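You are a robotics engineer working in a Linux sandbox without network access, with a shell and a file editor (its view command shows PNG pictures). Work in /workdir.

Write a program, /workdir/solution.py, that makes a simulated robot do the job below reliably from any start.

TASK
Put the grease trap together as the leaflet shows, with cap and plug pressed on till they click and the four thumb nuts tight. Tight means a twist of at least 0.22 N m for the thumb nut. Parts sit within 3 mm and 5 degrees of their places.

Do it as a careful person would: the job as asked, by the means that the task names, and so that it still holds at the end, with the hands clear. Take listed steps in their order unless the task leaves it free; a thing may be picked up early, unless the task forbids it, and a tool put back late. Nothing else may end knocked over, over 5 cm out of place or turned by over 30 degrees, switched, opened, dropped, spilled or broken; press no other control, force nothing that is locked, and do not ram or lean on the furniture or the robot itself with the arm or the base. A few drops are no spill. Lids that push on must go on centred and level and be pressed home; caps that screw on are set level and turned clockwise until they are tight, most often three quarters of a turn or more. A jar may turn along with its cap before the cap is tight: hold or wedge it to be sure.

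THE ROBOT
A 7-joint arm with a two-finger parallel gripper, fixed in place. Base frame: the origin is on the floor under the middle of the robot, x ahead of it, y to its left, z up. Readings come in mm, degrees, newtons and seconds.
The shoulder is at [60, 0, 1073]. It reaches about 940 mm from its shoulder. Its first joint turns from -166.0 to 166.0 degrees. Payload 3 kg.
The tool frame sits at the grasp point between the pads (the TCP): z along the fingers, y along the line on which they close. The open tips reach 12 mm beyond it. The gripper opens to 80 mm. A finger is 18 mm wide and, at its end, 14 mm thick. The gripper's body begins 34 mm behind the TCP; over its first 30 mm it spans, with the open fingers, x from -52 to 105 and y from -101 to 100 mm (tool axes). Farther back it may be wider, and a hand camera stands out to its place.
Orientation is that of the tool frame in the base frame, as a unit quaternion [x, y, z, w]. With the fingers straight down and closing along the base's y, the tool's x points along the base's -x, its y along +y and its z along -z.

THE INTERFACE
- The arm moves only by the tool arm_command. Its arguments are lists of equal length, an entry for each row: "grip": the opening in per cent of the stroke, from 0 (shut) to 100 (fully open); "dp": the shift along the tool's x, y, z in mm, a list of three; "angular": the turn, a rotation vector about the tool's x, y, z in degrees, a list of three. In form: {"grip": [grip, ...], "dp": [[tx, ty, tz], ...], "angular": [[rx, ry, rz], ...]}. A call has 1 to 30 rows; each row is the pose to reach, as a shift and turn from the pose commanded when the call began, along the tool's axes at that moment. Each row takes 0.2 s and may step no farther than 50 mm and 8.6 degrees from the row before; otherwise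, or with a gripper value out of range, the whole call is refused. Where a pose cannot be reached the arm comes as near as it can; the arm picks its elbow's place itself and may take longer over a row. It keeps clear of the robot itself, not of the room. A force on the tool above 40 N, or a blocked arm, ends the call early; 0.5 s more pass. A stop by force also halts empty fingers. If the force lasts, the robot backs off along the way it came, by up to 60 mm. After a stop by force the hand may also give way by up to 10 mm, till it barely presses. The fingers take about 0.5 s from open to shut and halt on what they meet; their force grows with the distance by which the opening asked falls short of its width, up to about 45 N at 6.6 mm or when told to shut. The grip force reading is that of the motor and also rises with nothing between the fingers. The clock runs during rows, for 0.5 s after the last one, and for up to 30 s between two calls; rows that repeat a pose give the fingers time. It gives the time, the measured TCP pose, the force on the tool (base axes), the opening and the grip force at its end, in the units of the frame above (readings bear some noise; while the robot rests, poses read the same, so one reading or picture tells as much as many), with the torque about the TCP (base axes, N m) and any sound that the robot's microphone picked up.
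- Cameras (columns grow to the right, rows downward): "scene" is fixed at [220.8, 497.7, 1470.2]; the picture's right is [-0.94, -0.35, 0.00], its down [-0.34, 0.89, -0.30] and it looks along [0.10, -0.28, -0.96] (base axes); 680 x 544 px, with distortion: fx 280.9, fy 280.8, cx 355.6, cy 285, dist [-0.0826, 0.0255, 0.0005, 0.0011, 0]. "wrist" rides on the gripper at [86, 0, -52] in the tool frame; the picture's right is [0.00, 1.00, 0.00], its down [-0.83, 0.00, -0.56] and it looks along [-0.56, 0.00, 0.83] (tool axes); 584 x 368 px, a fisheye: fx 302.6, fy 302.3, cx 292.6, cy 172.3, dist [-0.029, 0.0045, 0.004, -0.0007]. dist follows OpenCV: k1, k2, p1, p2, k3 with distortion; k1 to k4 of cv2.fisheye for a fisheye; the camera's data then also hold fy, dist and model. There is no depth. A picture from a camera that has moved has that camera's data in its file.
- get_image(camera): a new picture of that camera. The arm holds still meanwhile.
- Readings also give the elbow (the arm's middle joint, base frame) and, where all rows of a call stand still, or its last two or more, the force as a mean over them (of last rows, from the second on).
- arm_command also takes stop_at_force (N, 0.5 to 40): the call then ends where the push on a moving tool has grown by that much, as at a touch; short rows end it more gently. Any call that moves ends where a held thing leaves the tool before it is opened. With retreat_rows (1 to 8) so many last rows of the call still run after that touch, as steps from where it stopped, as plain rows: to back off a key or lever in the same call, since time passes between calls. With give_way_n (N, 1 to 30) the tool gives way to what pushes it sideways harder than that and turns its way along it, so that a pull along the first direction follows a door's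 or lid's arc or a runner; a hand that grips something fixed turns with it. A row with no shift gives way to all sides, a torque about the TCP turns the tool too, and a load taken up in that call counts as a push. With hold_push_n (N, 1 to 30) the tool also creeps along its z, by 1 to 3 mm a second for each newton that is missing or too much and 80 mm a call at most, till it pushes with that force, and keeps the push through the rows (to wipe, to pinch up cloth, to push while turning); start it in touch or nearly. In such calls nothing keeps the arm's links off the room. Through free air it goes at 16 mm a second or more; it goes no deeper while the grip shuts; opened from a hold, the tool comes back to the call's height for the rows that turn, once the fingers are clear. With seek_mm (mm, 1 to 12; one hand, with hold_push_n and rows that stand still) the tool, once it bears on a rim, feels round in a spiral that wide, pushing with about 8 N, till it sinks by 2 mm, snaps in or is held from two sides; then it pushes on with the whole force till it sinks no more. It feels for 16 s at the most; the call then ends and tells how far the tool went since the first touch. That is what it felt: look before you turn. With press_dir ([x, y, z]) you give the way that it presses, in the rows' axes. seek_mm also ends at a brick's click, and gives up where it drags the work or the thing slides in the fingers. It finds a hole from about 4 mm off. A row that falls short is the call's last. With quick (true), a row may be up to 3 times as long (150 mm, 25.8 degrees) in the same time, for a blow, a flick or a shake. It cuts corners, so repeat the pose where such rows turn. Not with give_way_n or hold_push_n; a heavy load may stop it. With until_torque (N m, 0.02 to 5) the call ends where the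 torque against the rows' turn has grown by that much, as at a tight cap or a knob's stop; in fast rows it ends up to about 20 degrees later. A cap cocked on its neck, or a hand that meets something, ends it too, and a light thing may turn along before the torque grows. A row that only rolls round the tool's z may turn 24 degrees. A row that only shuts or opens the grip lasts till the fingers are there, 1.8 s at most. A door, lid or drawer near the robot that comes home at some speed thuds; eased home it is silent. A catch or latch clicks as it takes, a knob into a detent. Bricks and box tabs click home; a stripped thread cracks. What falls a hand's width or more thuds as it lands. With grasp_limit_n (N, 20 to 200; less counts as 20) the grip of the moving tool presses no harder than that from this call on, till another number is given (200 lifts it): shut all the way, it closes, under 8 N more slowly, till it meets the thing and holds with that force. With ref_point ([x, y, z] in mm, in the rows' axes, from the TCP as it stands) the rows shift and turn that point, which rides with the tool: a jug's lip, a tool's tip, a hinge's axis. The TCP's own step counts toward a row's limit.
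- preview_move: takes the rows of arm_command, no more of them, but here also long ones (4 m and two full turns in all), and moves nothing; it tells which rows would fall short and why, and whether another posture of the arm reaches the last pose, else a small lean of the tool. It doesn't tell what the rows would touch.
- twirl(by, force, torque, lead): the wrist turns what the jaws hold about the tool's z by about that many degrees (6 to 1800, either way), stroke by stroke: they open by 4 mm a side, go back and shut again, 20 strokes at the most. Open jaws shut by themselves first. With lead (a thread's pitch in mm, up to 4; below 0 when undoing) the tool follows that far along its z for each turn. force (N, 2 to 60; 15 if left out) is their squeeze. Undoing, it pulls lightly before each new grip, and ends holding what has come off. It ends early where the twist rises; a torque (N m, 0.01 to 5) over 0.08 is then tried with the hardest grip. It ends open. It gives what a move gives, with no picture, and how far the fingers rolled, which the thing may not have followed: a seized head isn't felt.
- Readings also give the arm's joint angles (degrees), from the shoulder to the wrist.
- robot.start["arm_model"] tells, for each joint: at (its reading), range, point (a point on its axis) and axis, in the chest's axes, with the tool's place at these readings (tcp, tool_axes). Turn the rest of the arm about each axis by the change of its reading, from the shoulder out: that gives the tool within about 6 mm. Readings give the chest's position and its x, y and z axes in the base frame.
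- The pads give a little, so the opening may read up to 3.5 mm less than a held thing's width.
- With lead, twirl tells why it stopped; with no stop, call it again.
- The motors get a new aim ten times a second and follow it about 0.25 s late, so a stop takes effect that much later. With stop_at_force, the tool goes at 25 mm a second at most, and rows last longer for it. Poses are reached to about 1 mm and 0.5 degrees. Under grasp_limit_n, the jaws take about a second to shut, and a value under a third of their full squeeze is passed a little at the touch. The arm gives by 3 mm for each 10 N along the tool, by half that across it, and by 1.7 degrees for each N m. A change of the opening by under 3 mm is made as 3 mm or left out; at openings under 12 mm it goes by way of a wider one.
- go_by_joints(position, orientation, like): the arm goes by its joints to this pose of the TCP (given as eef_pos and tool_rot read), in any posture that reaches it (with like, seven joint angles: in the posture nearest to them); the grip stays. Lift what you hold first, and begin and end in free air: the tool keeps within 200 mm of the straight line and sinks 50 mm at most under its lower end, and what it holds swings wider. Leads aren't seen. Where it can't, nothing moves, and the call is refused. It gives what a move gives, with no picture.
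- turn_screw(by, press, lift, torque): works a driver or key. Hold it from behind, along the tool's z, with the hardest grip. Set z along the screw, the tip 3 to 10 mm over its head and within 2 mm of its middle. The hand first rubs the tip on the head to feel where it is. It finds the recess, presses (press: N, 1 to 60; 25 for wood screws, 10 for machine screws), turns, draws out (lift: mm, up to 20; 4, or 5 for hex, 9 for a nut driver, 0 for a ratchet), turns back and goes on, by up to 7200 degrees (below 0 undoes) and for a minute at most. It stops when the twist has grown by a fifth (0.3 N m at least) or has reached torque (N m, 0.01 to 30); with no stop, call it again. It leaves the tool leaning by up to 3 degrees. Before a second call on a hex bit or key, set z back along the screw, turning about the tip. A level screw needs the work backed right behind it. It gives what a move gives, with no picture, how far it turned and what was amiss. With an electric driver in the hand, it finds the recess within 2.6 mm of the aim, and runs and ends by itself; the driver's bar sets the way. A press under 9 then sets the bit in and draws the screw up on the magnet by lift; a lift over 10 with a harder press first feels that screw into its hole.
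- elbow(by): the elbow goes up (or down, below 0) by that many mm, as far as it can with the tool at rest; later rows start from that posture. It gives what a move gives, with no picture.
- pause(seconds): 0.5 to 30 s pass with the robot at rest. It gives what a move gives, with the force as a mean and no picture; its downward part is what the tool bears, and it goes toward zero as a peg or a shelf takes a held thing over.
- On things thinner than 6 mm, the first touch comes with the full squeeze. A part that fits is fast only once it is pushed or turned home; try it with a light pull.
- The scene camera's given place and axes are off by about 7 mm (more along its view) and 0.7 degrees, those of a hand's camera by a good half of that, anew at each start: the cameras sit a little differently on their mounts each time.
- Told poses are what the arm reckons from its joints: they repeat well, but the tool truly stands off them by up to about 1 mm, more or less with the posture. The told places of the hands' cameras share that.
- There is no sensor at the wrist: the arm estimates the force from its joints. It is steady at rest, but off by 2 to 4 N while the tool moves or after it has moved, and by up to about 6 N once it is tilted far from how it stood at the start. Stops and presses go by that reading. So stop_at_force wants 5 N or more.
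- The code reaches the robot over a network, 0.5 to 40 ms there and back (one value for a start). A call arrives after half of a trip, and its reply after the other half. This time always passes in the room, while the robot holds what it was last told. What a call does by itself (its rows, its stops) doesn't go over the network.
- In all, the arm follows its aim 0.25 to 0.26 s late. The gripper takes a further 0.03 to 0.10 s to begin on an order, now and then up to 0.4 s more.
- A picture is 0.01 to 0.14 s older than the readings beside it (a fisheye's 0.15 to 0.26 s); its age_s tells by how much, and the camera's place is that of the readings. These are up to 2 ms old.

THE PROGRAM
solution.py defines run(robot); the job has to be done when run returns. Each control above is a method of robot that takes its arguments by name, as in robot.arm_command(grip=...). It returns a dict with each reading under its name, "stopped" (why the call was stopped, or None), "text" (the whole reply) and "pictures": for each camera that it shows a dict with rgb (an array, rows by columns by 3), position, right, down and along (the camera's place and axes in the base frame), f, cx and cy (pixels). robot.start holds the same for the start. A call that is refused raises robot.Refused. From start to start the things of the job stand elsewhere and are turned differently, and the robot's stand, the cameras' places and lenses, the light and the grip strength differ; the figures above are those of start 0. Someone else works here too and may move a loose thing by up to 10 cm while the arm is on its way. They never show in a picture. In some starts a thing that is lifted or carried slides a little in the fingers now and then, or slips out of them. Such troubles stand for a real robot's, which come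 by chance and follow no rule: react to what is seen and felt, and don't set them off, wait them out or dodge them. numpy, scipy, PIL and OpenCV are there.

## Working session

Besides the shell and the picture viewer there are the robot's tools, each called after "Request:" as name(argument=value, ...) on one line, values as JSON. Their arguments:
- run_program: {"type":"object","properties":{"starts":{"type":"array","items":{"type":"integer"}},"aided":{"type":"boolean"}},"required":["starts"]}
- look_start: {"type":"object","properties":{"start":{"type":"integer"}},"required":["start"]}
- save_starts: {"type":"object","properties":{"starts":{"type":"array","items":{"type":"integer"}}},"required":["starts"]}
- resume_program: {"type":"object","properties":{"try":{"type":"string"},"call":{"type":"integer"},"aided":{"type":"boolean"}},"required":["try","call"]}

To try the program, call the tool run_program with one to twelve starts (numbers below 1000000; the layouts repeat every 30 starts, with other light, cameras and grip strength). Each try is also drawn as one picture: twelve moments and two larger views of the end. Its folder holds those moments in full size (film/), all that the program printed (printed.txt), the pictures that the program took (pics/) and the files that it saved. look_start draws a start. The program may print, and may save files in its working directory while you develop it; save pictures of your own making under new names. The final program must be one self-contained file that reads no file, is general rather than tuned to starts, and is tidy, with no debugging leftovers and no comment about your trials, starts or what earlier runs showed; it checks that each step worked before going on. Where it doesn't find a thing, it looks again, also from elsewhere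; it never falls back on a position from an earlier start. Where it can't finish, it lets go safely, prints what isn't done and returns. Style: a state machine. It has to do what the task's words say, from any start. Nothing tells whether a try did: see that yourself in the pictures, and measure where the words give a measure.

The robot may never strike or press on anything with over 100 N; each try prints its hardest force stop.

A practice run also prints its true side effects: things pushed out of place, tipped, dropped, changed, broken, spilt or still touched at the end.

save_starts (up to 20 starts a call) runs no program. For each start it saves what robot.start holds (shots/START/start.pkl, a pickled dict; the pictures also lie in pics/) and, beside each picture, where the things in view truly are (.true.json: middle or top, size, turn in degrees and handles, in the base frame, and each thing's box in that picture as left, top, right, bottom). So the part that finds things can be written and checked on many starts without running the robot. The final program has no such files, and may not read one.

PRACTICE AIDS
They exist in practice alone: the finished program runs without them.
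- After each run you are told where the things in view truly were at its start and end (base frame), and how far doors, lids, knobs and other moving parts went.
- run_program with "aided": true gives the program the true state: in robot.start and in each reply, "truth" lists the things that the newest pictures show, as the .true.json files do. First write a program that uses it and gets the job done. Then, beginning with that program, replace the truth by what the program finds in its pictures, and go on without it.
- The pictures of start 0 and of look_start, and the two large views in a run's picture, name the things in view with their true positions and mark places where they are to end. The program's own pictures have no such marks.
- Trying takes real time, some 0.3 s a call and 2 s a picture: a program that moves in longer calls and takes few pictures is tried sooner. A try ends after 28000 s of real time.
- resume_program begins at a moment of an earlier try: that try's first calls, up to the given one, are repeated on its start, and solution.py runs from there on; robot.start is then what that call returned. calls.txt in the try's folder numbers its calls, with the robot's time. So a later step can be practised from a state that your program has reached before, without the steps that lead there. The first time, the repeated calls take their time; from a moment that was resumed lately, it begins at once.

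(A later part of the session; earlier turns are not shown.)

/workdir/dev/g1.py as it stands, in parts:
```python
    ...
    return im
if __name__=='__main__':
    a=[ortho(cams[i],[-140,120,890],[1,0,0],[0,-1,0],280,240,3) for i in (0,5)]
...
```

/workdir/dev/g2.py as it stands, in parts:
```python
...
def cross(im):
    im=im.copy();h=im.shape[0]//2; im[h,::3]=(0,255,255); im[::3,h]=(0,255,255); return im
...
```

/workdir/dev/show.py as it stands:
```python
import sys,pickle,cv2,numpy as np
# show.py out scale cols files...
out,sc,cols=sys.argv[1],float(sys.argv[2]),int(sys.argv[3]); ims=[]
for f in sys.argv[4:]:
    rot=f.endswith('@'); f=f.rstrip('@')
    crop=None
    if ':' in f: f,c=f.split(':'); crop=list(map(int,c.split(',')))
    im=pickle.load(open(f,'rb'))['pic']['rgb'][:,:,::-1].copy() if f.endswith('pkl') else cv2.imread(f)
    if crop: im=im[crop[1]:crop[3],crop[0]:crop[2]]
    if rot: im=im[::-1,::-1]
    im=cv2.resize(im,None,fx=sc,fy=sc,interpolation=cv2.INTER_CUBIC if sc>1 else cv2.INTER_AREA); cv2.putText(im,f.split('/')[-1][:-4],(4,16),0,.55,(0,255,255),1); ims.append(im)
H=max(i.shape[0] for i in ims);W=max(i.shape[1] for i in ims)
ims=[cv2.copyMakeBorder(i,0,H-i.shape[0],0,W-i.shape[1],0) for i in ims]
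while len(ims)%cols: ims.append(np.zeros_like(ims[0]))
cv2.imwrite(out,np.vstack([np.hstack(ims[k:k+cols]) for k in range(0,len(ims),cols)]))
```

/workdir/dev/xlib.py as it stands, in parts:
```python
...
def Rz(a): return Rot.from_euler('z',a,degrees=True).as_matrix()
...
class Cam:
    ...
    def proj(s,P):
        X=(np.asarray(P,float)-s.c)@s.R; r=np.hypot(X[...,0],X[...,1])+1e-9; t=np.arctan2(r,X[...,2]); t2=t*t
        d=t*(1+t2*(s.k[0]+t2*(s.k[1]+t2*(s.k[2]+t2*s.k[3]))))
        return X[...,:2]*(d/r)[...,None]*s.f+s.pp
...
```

View /workdir/tmp/a.png

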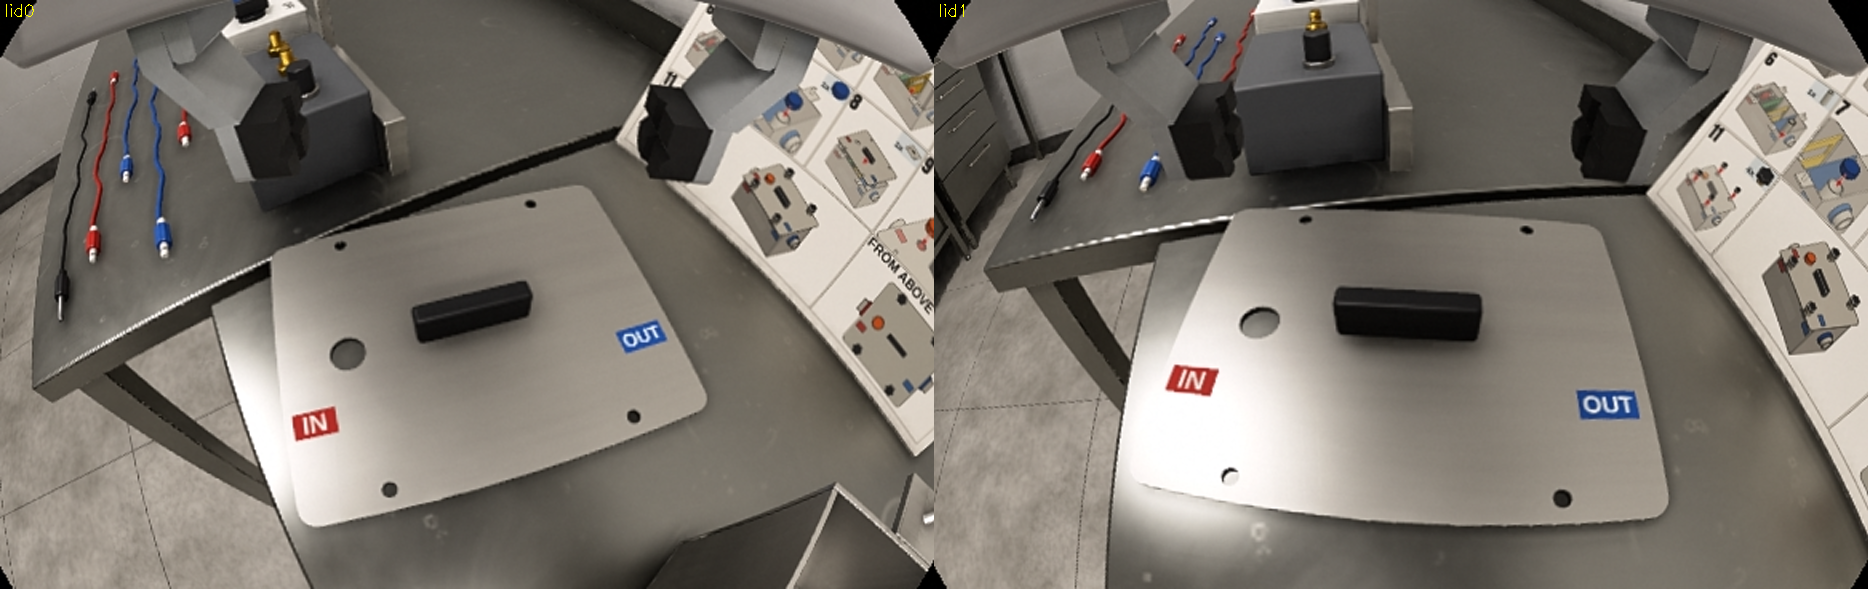

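```bash
cd /workdir; cat > dev/g3.py <<'EOF'
import sys; sys.path.insert(0,'dev')
from xlib import *
def ortho(f,c,yaw,z,hx,hy,sc,grid=10,side=False):
    cam=Cam(pickle.load(open(f,'rb'))['pic'])
    U,V=np.meshgrid(np.arange(-hx*sc,hx*sc)/sc,-np.arange(-hy*sc,hy*sc)/sc)
    P=(np.dstack([U,U*0,V+z]) if side else np.dstack([U,V,U*0+z]))@Rz(yaw).T+[c[0],c[1],0]; uv=cam.proj(P).astype(np.float32)
    im=cv2.remap(cam.rgb[:,:,::-1],uv[...,0],uv[...,1],cv2.INTER_CUBIC); im=(255*(im/255.)**0.6).astype(np.uint8)
    for k in range(-hx//grid*grid,hx,grid):
        for l in range(-hy//grid*grid,hy,grid): cv2.circle(im,(int((k+hx)*sc),int((hy-l)*sc)),1,(0,255,255) if k and l else (0,0,255),-1)
    return im
if __name__=='__main__':
    R='runs/007_start13/'
    a=np.hstack([ortho(R+'lid1.pkl',(459,713),-13,743,150,120,3),ortho(R+'lid1.pkl',(459,713),-13,773,50,30,4).repeat(1,0)[:0].reshape(0,0,3).sum()+np.vstack([ortho(R+'lid1.pkl',(459,713),-13,773,50,30,4),ortho(R+'bask0.pkl',(442,55),89,818,50,30,4),ortho(R+'rack3.pkl',(573,16-72),2,770,50,30,4,side=True)]),np.vstack([ortho(R+'bask0.pkl',(442,55),89,796,80,45,4),ortho(R+'bask0.pkl',(442-36,55),89,780,80,45,4,side=True)])]).astype(np.uint8)
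    b=np.hstack([ortho(R+'cap0.pkl',(358,-3),-90,766,30,30,6,5),ortho(R+'plug0.pkl',(782,114),-90,764,30,30,6,5),ortho(R+'pipe0.pkl',(426,-92),-90,858,30,30,6,5),ortho(R+'bask0.pkl',(345,189),-90,749,30,30,6,5)*0+ortho('runs/005_start0/p1.pkl',(354,346),-45,749,30,30,6,5),ortho('runs/005_start0/p1.pkl',(338,432),-45,766,30,30,6,5)])
    W=max(a.shape[1],b.shape[1]); pad=lambda i:cv2.copyMakeBorder(i,0,0,0,W-i.shape[1],0)
    cv2.imwrite('tmp/a.png',np.vstack([pad(a),pad(b)]))
EOF
python3 dev/g3.py
```

```text
(no output)
```

View /workdir/tmp/a.png

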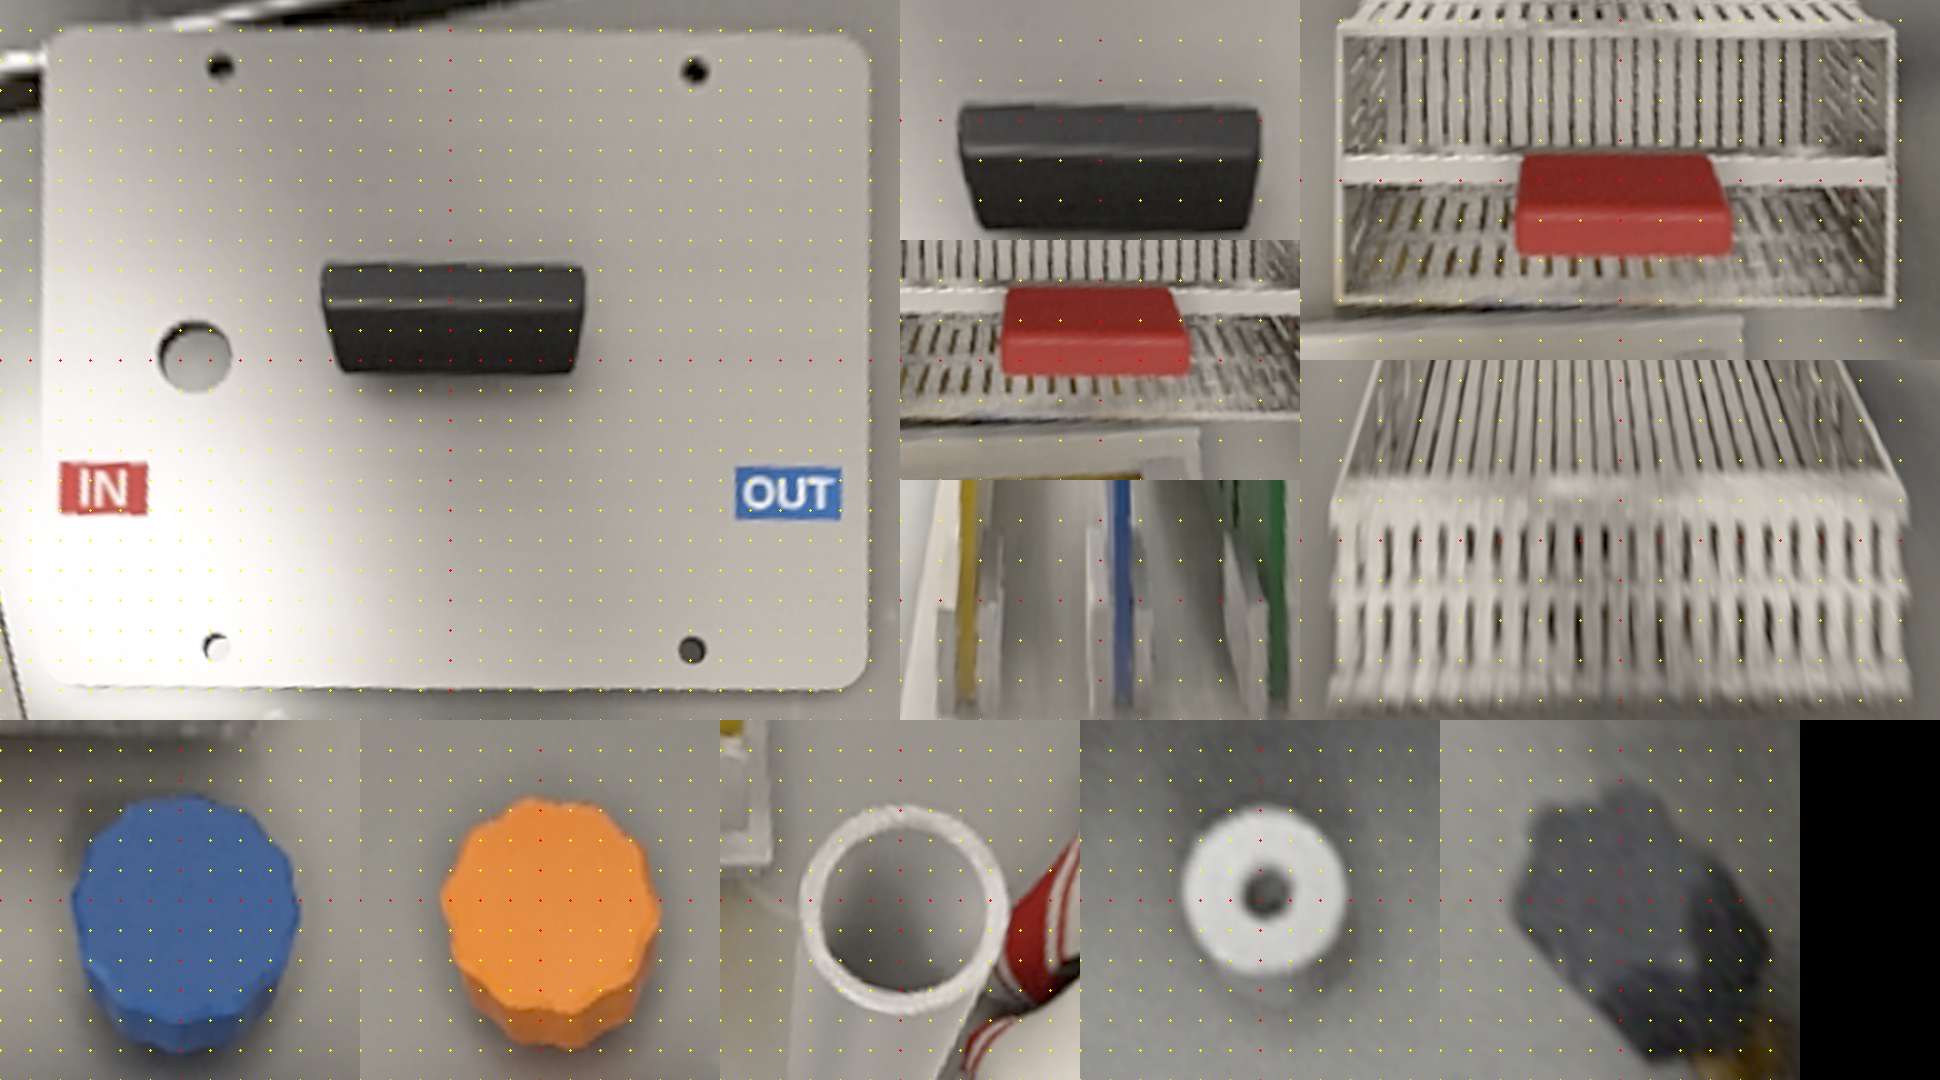

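```bash
cd /workdir; mkdir -p src; cat > src/a_base.py <<'EOF'
"""Puts the grease trap together: plates, basket, dip pipe, cap, lid, plug, washers, thumb nuts.

Lengths are in mm and angles in degrees. A pose is a pair (position, axes) in the base frame.
"""
import cv2
import numpy as np
from scipy.spatial.transform import Rotation

TABLE = 740.0
UP = np.array([0.0, 0.0, 1.0])

# ---------------------------------------------------------------- geometry


def unit(v):
    v = np.asarray(v, float)
    return v / np.linalg.norm(v, axis=-1, keepdims=True)


def turn(vector):
    return Rotation.from_rotvec(vector, degrees=True).as_matrix()


def rotvec(axes):
    return Rotation.from_matrix(axes).as_rotvec(degrees=True)


def yawed(angle):
    c, s = np.cos(np.radians(angle)), np.sin(np.radians(angle))
    return np.array([[c, -s, 0.0], [s, c, 0.0], [0.0, 0.0, 1.0]])


def bearing(v):
    return float(np.degrees(np.arctan2(v[1], v[0])))


def wrap(angle, low=-180.0, period=360.0):
    return (angle - low) % period + low


def at_height(p, z):
    return np.array([p[0], p[1], z], float)


def apart(p, q):
    return float(np.hypot(p[0] - q[0], p[1] - q[1]))


def compose(a, b):
    return a[0] + a[1] @ b[0], a[1] @ b[1]


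def inverse(a):
    return -a[1].T @ a[0], a[1].T


def carry(pose, points):
    """Points given in the frame of a pose, in the frame that the pose is given in."""
    return np.asarray(points, float) @ pose[1].T + pose[0]


def standing(x, y, yaw=0.0, z=TABLE):
    return np.array([x, y, z], float), yawed(yaw)


def shifted(pose, by):
    return pose[0] + by, pose[1]

EOF
cat > src/d_arm.py <<'EOF'

# ---------------------------------------------------------------- the arm

SHOULDER = np.array([60.0, 0.0, 1073.0])
FINGERS_DOWN = np.diag([-1.0, 1.0, -1.0])
WRIST_BACK, WRIST_SIDE = 207.0, 88.0    # from the TCP to the point where the wrist joints cross
WRIST_NEAR, WRIST_FAR = 215.0, 716.5    # how far from the shoulder that point can be
SPIN_RANGE = (-105.0, 195.0)            # the hand's heading, counted from straight outwards
STROKE = 80.0


def hand_axes(heading, pitch=0.0, roll=0.0):
    """Fingers down, the camera looking towards heading; pitch swings the tips that way, roll to its left."""
    return yawed(heading) @ turn([roll, 0, 0]) @ turn([0, -pitch, 0]) @ FINGERS_DOWN


def azimuth(p):
    return bearing(p - SHOULDER)


def wrist_distance(pose):
    back = pose[0] - WRIST_BACK * pose[1][:, 2] - SHOULDER
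    along = back @ pose[1][:, 2]
    return float(np.hypot(along, np.sqrt(max(back @ back - along ** 2, 0.0)) - WRIST_SIDE))


def to_polar(pose):
    """A pose as azimuth, radius, height, spin and lean, in which a straight line is a good way to go."""
    angle = azimuth(pose[0])
    axes = yawed(-angle) @ pose[1] @ FINGERS_DOWN
    hinge = np.cross(UP, axes[:, 2])
    size = np.linalg.norm(hinge)
    lean = hinge * np.degrees(np.arctan2(size, axes[2, 2])) / max(size, 1e-9)
    spin = wrap(bearing((turn(-lean) @ axes)[:, 0]), -135.0)
    return np.array([angle, apart(pose[0], SHOULDER), pose[0][2], spin, lean[0], lean[1]])


def from_polar(c):
    p = at_height(SHOULDER, c[2]) + yawed(c[0])[:, 0] * c[1]
    return p, yawed(c[0]) @ turn([c[4], c[5], 0.0]) @ yawed(c[3]) @ FINGERS_DOWN


def in_reach(pose):
    return WRIST_NEAR <= wrist_distance(pose) <= WRIST_FAR and SPIN_RANGE[0] <= to_polar(pose)[3] <= SPIN_RANGE[1]


def drawn_in(pose, limit=WRIST_FAR):
    """The pose, brought just as much nearer to the robot as the arm's length asks for."""
    for _ in range(6):
        excess = wrist_distance(pose) - limit
        if excess <= 0:
            break
        pose = shifted(pose, -yawed(azimuth(pose[0]))[:, 0] * (excess + 0.05))
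    return pose


def in_steps(way, step, step_angle):
    """Poses along way(0..1), easing in and out, no farther apart than the steps."""
    for count in range(1, 400):
        share = np.arange(count + 1) / count
        if count > 3:
            share = 0.4 * share + 0.3 * (1 - np.cos(np.pi * share))
        poses = [way(s) for s in share]
        if all(np.linalg.norm(b[0] - a[0]) <= step and np.trace(a[1].T @ b[1]) >= 1 + 2 * np.cos(np.radians(step_angle))
               for a, b in zip(poses, poses[1:])):
            break
    return poses[1:]


def straight(a, b, step=40.0, step_angle=8.0):
    swing = rotvec(a[1].T @ b[1])
    return in_steps(lambda s: (a[0] + (b[0] - a[0]) * s, a[1] @ turn(swing * s)), step, step_angle)


def round_the_robot(a, b, step=45.0):
    first, last = to_polar(a), to_polar(b)
    return in_steps(lambda s: drawn_in(from_polar(first + (last - first) * s)) if 0 < s < 1 else (b if s else a), step, 8.2)


class Arm:
    """Sends poses in the base frame as rows, and keeps track of the pose that is commanded."""

    def __init__(self, robot):
        self.robot = robot
        self.read(robot.start)
        self.aim = self.pose
        self.gap = STROKE

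    def read(self, reply):
        self.reply = reply
        self.pose = np.array(reply["eef_pos"], float), Rotation.from_quat(reply["tool_rot"]).as_matrix()
        self.force = np.array(reply["ft_force"], float)
        self.opening = reply["opening"]
        return reply

    def send(self, poses, **options):
        """Goes through the poses; tells why it was stopped, or None."""
        for first in range(0, len(poses), 21):
            rows = poses[first:first + 21]
            origin, axes = self.aim
            reply = self.read(self.robot.arm_command(
                grip=[100.0 * self.gap / STROKE] * len(rows),
                dp=[(axes.T @ (p - origin)).tolist() for p, _ in rows],
                angular=[rotvec(axes.T @ r).tolist() for _, r in rows], **options))
            self.aim = rows[-1]
            if reply["stopped"] or "commanded pose is now" in reply["text"] or "hold_push_n" in options:
                self.aim = self.pose
                return reply["stopped"]
        return None

    def line(self, pose, step=40.0, **options):
        return self.send(straight(self.aim, pose, step), **options)

    def grip(self, gap, **options):
        self.gap = float(np.clip(gap, 0.0, STROKE))
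        self.send([self.aim], **options)
        return self.opening

    def travel(self, pose, height, step=45.0):
        """Up to the height, round the robot, and down to the pose."""
        lift = drawn_in(shifted(self.aim, UP * max(height - self.aim[0][2], 0.0)))
        above = drawn_in(shifted(pose, UP * max(height - pose[0][2], 0.0)))
        poses = []
        for a, b, way in ((self.aim, lift, straight), (lift, above, round_the_robot), (above, pose, straight)):
            if np.linalg.norm(a[0] - b[0]) > 0.2 or not np.allclose(a[1], b[1], atol=2e-3):
                poses += way(a, b, step)
        return self.send(poses + [pose] * 2)
EOF
cat > dev/dlib.py <<'EOF'

import pickle
np.set_printoptions(precision=2,suppress=True,linewidth=170)
def shot(a,name,cam='wrist'):
    o2=a.robot.get_image(camera=cam); pic=o2['pictures'][cam]; o=a.reply
    pickle.dump(dict(pic=pic,p=o['eef_pos'],quat=o['tool_rot'],q=o['joint angles'],opening=o['opening'],truth=o2.get('truth')),open(f'{name}.pkl','wb'))
    return o2
def say(a,tag):
    o=a.reply; extra=[l for l in o['text'].split('\n') if l.split(':')[0] not in ('time_s','eef_pos','tool_rot','ft_force','wrist_torque','opening','grasp_force','joint angles','elbow','chest position','chest axes',"joints allow a turn about the tool's z of")]
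    print(f"{tag}: t={o['time_s']} p={a.pose[0]} d={a.pose[0]-a.aim[0]} dr={rotvec(a.pose[1]@a.aim[1].T)} F={a.force} M={o['wrist_torque']} open={o['opening']} gf={o['grasp_force']} q3={o['joint angles'][2]}",*extra)
def TT(o,name):
    return [standing(*t['centre'][:2],t['yaw']) for t in o['truth'] if t['name']==name]
EOF
cat > dev/c1.py <<'EOF'
def run(robot):
    a=Arm(robot); seen={}
    def note(o):
        for t in o['truth']: seen[(t['name'],tuple(t['centre']))]=t
    note(robot.start)
    def go(name,pose,h=1050):
        st=a.travel(drawn_in(pose,712),h)
        if st or np.linalg.norm(a.pose[0]-a.aim[0])>2 or abs(a.reply['joint angles'][2])>35: say(a,name)
        note(shot(a,name))
    for az in (100,70,40,10,-20): go(f'r{az}',from_polar([az,370,1080,0,0,0]))
    o={'truth':list(seen.values())}
    trap=TT(o,'grease trap')[0]; az=azimuth(trap[0])
    for i,d in enumerate((-40,-15,20)): go(f'f{i}',from_polar([az+d,700,1050,0,0,0]))
    for i,h in enumerate((90,0,-90)): go(f't{i}',(at_height(trap[0]-yawed(az+h)[:,0]*60,1060),hand_axes(az+h)))
    o={'truth':list(seen.values())}
    L=[]
    for name,n,z,back in [('trap lid',1,980,80),('thumb nut',2,960,0),('nylon washer',2,960,0),('scum plate',1,1020,0),('strainer basket',1,980,0),('dip pipe',1,980,0),('pipe cap',1,960,0),('sampling plug',1,960,0)]:
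        for k,t in enumerate(TT(o,name)[:n]): L.append((-azimuth(t[0]),name.split()[-1]+str(k),t,z,back))
    for _,name,t,z,back in sorted(L):
        az=azimuth(t[0]); p=at_height(t[0]-yawed(az)[:,0]*back,z)
        if apart(p,SHOULDER)>730: p=from_polar([az,730,1040,0,0,0])[0]
        go(name,(p,hand_axes(az)),p[2])
    pickle.dump(list(seen.values()),open('truth.pk','wb'))
EOF
cat src/a_base.py src/d_arm.py dev/dlib.py dev/c1.py > solution.py
```

```text
(no output)
```

Request:
run_program(starts=[33,34,39], aided=true)

```text
start 33: the program ran to its end; ended at 56 s after 43 calls; force stops 0; side effects: none; picture: runs/008_start33/film.png
truly, at the start (base frame, mm): grease trap middle [546.0, 510.0, 828.0], turned -136.0 degrees; screen plate middle [752.0, 322.0, 817.0], turned -48.0 degrees; weir plate middle [696.0, 271.0, 817.0], turned -48.0 degrees; scum plate middle [724.0, 296.0, 817.0], turned -48.0 degrees; strainer basket middle [594.0, 249.0, 779.0], turned 48.0 degrees; dip pipe middle [636.0, 36.0, 799.0], turned -96.0 degrees; trap lid middle [197.0, 735.0, 756.0], turned -126.0 degrees; nylon washer middle [385.0, 377.0, 744.0], turned 48.0 degrees; nylon washer middle [648.0, 117.0, 744.0], turned 162.0 degrees; nylon washer middle [504.0, 164.0, 744.0], turned 105.0 degrees; nylon washer middle [572.0, 152.0, 744.0], turned 42.0 degrees; pipe cap middle [390.0, 295.0, 753.0], turned 132.0 degrees; sampling plug middle [472.0, 225.0, 752.0], turned -7.0 degrees; thumb nut middle [113.0, 538.0, 753.0], turned -149.0 degrees; thumb nut middle [278.0, 566.0, 753.0], turned -108.0 degrees; thumb nut middle [241.0, 501.0, 753.0], turned 104.0 degrees
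truly, at the end (base frame, mm): grease trap middle [546.0, 510.0, 828.0], turned -136.0 degrees; screen plate middle [752.0, 322.0, 817.0], turned -48.0 degrees; weir plate middle [696.0, 271.0, 817.0], turned -48.0 degrees; scum plate middle [724.0, 296.0, 817.0], turned -48.0 degrees; strainer basket middle [594.0, 249.0, 779.0], turned 48.0 degrees; dip pipe middle [636.0, 36.0, 799.0], turned -96.0 degrees; trap lid middle [197.0, 735.0, 756.0], turned -126.0 degrees; nylon washer middle [385.0, 377.0, 744.0], turned 48.0 degrees; nylon washer middle [648.0, 117.0, 744.0], turned 162.0 degrees; nylon washer middle [504.0, 164.0, 744.0], turned 105.0 degrees; nylon washer middle [572.0, 152.0, 744.0], turned 42.0 degrees; pipe cap middle [390.0, 295.0, 753.0], turned 132.0 degrees; sampling plug middle [472.0, 225.0, 752.0], turned -7.0 degrees; thumb nut middle [113.0, 538.0, 753.0], turned -149.0 degrees; thumb nut middle [278.0, 566.0, 753.0], turned -108.0 degrees; thumb nut middle [241.0, 501.0, 753.0], turned 104.0 degrees

start 34: the program ran to its end; ended at 60 s after 43 calls; force stops 0; side effects: none; picture: runs/008_start34/film.png
truly, at the start (base frame, mm): grease trap middle [352.0, 644.0, 828.0], turned -45.0 degrees; screen plate middle [681.0, 507.0, 817.0], turned -16.0 degrees; weir plate middle [660.0, 434.0, 817.0], turned -16.0 degrees; scum plate middle [670.0, 470.0, 817.0], turned -16.0 degrees; strainer basket middle [495.0, 370.0, 779.0], turned 148.0 degrees; dip pipe middle [637.0, 275.0, 799.0], turned -125.0 degrees; trap lid middle [19.0, 797.0, 756.0], turned -37.0 degrees; nylon washer middle [201.0, 531.0, 744.0], turned -136.0 degrees; nylon washer middle [310.0, 387.0, 744.0], turned -51.0 degrees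; nylon washer middle [138.0, 625.0, 744.0], turned -75.0 degrees; nylon washer middle [279.0, 510.0, 744.0], turned 114.0 degrees; pipe cap middle [527.0, 225.0, 753.0], turned -178.0 degrees; sampling plug middle [333.0, 318.0, 752.0], turned -174.0 degrees; thumb nut middle [209.0, 848.0, 753.0], turned -121.0 degrees; thumb nut middle [126.0, 552.0, 753.0], turned 109.0 degrees; thumb nut middle [312.0, 458.0, 753.0], turned -60.0 degrees
truly, at the end (base frame, mm): grease trap middle [352.0, 644.0, 828.0], turned -45.0 degrees; screen plate middle [681.0, 507.0, 817.0], turned -16.0 degrees; weir plate middle [660.0, 434.0, 817.0], turned -16.0 degrees; scum plate middle [670.0, 470.0, 817.0], turned -16.0 degrees; strainer basket middle [495.0, 370.0, 779.0], turned 148.0 degrees; dip pipe middle [637.0, 275.0, 799.0], turned -125.0 degrees; trap lid middle [19.0, 797.0, 756.0], turned -37.0 degrees; nylon washer middle [201.0, 531.0, 744.0], turned -136.0 degrees; nylon washer middle [310.0, 387.0, 744.0], turned -51.0 degrees; nylon washer middle [138.0, 625.0, 744.0], turned -75.0 degrees; nylon washer middle [279.0, 510.0, 744.0], turned 114.0 degrees; pipe cap middle [527.0, 225.0, 753.0], turned -178.0 degrees; sampling plug middle [333.0, 318.0, 752.0], turned -174.0 degrees; thumb nut middle [209.0, 848.0, 753.0], turned -121.0 degrees; thumb nut middle [126.0, 552.0, 753.0], turned 109.0 degrees; thumb nut middle [312.0, 458.0, 753.0], turned -60.0 degrees
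r10: t=10.8 p=[ 424.6   63.9 1079.8] d=[ 0.22 -0.35 -0.2 ] dr=[ 0.11  0.01 -0.02] F=[ 1.2  0.8 -0.8] M=[-0.27, 0.22, -0.04] open=80.2 gf=0.0 q3=-35.9 mean force: [1.1, 0.65, -0.16]
r-20: t=13.0 p=[ 407.5 -126.7 1080. ] d=[-0.19 -0.15  0.  ] dr=[ 0.07 -0.25 -0.04] F=[-0.3  0.6 -0.2] M=[-0.01, -0.19, -0.16] open=80.2 gf=0.1 q3=-43.6 mean force: [-0.22, 0.24, -0.05]
f0: t=17.3 p=[ 691.1  303.  1050.2] d=[-0.13  0.43  0.2 ] dr=[0.11 0.03 0.04] F=[ 0.9 -1.2 -0.2] M=[-0.02, -0.05, -0.03] open=80.2 gf=0.1 q3=-41.7 mean force: [0.8, -0.87, -0.19]
t2: t=35.1 p=[ 297.4  668.3 1059.6] d=[ 0.05 -0.48 -0.4 ] dr=[-0.14 -0.09  0.02] F=[ 0.5 -0.5 -0.3] M=[0.19, -0.19, -0.14] open=80.2 gf=0.0 q3=-38.8 mean force: [0.33, -0.44, -0.27]
washer1: t=49.6 p=[309.9 387.1 959.7] d=[-0.1  0.1 -0.3] dr=[0.1  0.05 0.25] F=[-0.6  0.6  0.8] M=[-0.13, -0.18, 0.04] open=80.2 gf=0.0 q3=-38.1 mean force: [-0.23, 0.16, 0.36]
plug0: t=51.0 p=[332.8 318.  960.3] d=[-0.2  0.   0.3] dr=[0.   0.   0.19] F=[ 0.1  0.  -0.6] M=[0.18, -0.04, 0.03] open=80.2 gf=0.1 q3=-38.4 mean force: [-0.02, -0.3, -0.29]
basket0: t=53.3 p=[495.3 369.5 979.7] d=[ 0.3 -0.5 -0.3] dr=[0.11 0.04 0.11] F=[-1.7  0.2 -0.4] M=[-0.07, -0.18, -0.07] open=80.2 gf=0.0 q3=-44.9 mean force: [-1.14, 0.09, -0.24]
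plate0: t=55.7 p=[ 638.   445.7 1039.8] d=[-0.26  0.15 -0.2 ] dr=[-0.18  0.18  0.31] F=[-0.7 -1.2  0.2] M=[0.19, 0.03, -0.14] open=80.2 gf=0.0 q3=-38.7 mean force: [-0.41, -1.05, 0.14]
cap0: t=58.2 p=[527.4 225.5 959.3] d=[ 0.4  0.5 -0.7] dr=[-0.11 -0.03 -0.18] F=[ 1.1  0.2 -0.1] M=[0.02, -0.1, -0.11] open=80.2 gf=0.0 q3=-53.9 mean force: [0.78, -0.07, -0.09]
pipe0: t=60.0 p=[636.9 275.1 979.2] d=[-0.1  0.1 -0.8] dr=[-0.03  0.11  0.17] F=[-1.3 -0.3 -0.2] M=[-0.04, -0.23, -0.19] open=80.2 gf=0.0 q3=-47.0 mean force: [-0.63, -0.26, -0.23]

start 39: the program ran to its end; ended at 62 s after 43 calls; force stops 0; side effects: none; picture: runs/008_start39/film.png
truly, at the start (base frame, mm): grease trap middle [462.0, 303.0, 828.0], turned -47.0 degrees; screen plate middle [837.0, 129.0, 817.0], turned -52.0 degrees; weir plate middle [777.0, 82.0, 817.0], turned -52.0 degrees; scum plate middle [807.0, 105.0, 817.0], turned -52.0 degrees; strainer basket middle [659.0, 36.0, 779.0], turned 69.0 degrees; dip pipe middle [484.0, 2.0, 799.0], turned 18.0 degrees; trap lid middle [175.0, 520.0, 756.0], turned 18.0 degrees; nylon washer middle [528.0, 77.0, 744.0], turned -59.0 degrees; nylon washer middle [402.0, 29.0, 744.0], turned 163.0 degrees; nylon washer middle [760.0, 320.0, 744.0], turned -89.0 degrees; nylon washer middle [554.0, -79.0, 744.0], turned 20.0 degrees; pipe cap middle [609.0, -113.0, 753.0], turned 102.0 degrees; sampling plug middle [708.0, -98.0, 752.0], turned 131.0 degrees; thumb nut middle [269.0, 260.0, 753.0], turned -157.0 degrees; thumb nut middle [312.0, 209.0, 753.0], turned 147.0 degrees; thumb nut middle [394.0, 125.0, 753.0], turned 9.0 degrees
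truly, at the end (base frame, mm): grease trap middle [462.0, 303.0, 828.0], turned -47.0 degrees; screen plate middle [837.0, 129.0, 817.0], turned -52.0 degrees; weir plate middle [777.0, 82.0, 817.0], turned -52.0 degrees; scum plate middle [807.0, 105.0, 817.0], turned -52.0 degrees; strainer basket middle [659.0, 36.0, 779.0], turned 69.0 degrees; dip pipe middle [484.0, 2.0, 799.0], turned 18.0 degrees; trap lid middle [175.0, 520.0, 756.0], turned 18.0 degrees; nylon washer middle [528.0, 77.0, 744.0], turned -59.0 degrees; nylon washer middle [402.0, 29.0, 744.0], turned 163.0 degrees; nylon washer middle [760.0, 320.0, 744.0], turned -89.0 degrees; nylon washer middle [554.0, -79.0, 744.0], turned 20.0 degrees; pipe cap middle [609.0, -113.0, 753.0], turned 102.0 degrees; sampling plug middle [708.0, -98.0, 752.0], turned 131.0 degrees; thumb nut middle [269.0, 260.0, 753.0], turned -157.0 degrees; thumb nut middle [312.0, 209.0, 753.0], turned 147.0 degrees; thumb nut middle [394.0, 125.0, 753.0], turned 9.0 degrees
```

```bash
cd /workdir; R=runs/008_start34; S=runs/008_start39; python3 dev/show.py tmp/a.png 1 3 $R/{r100,r70,r40,f1,f2,t0,t1,t2}.pkl@ $S/{r70,r40,r10,nut0}.pkl@
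```

```text
(no output)
```

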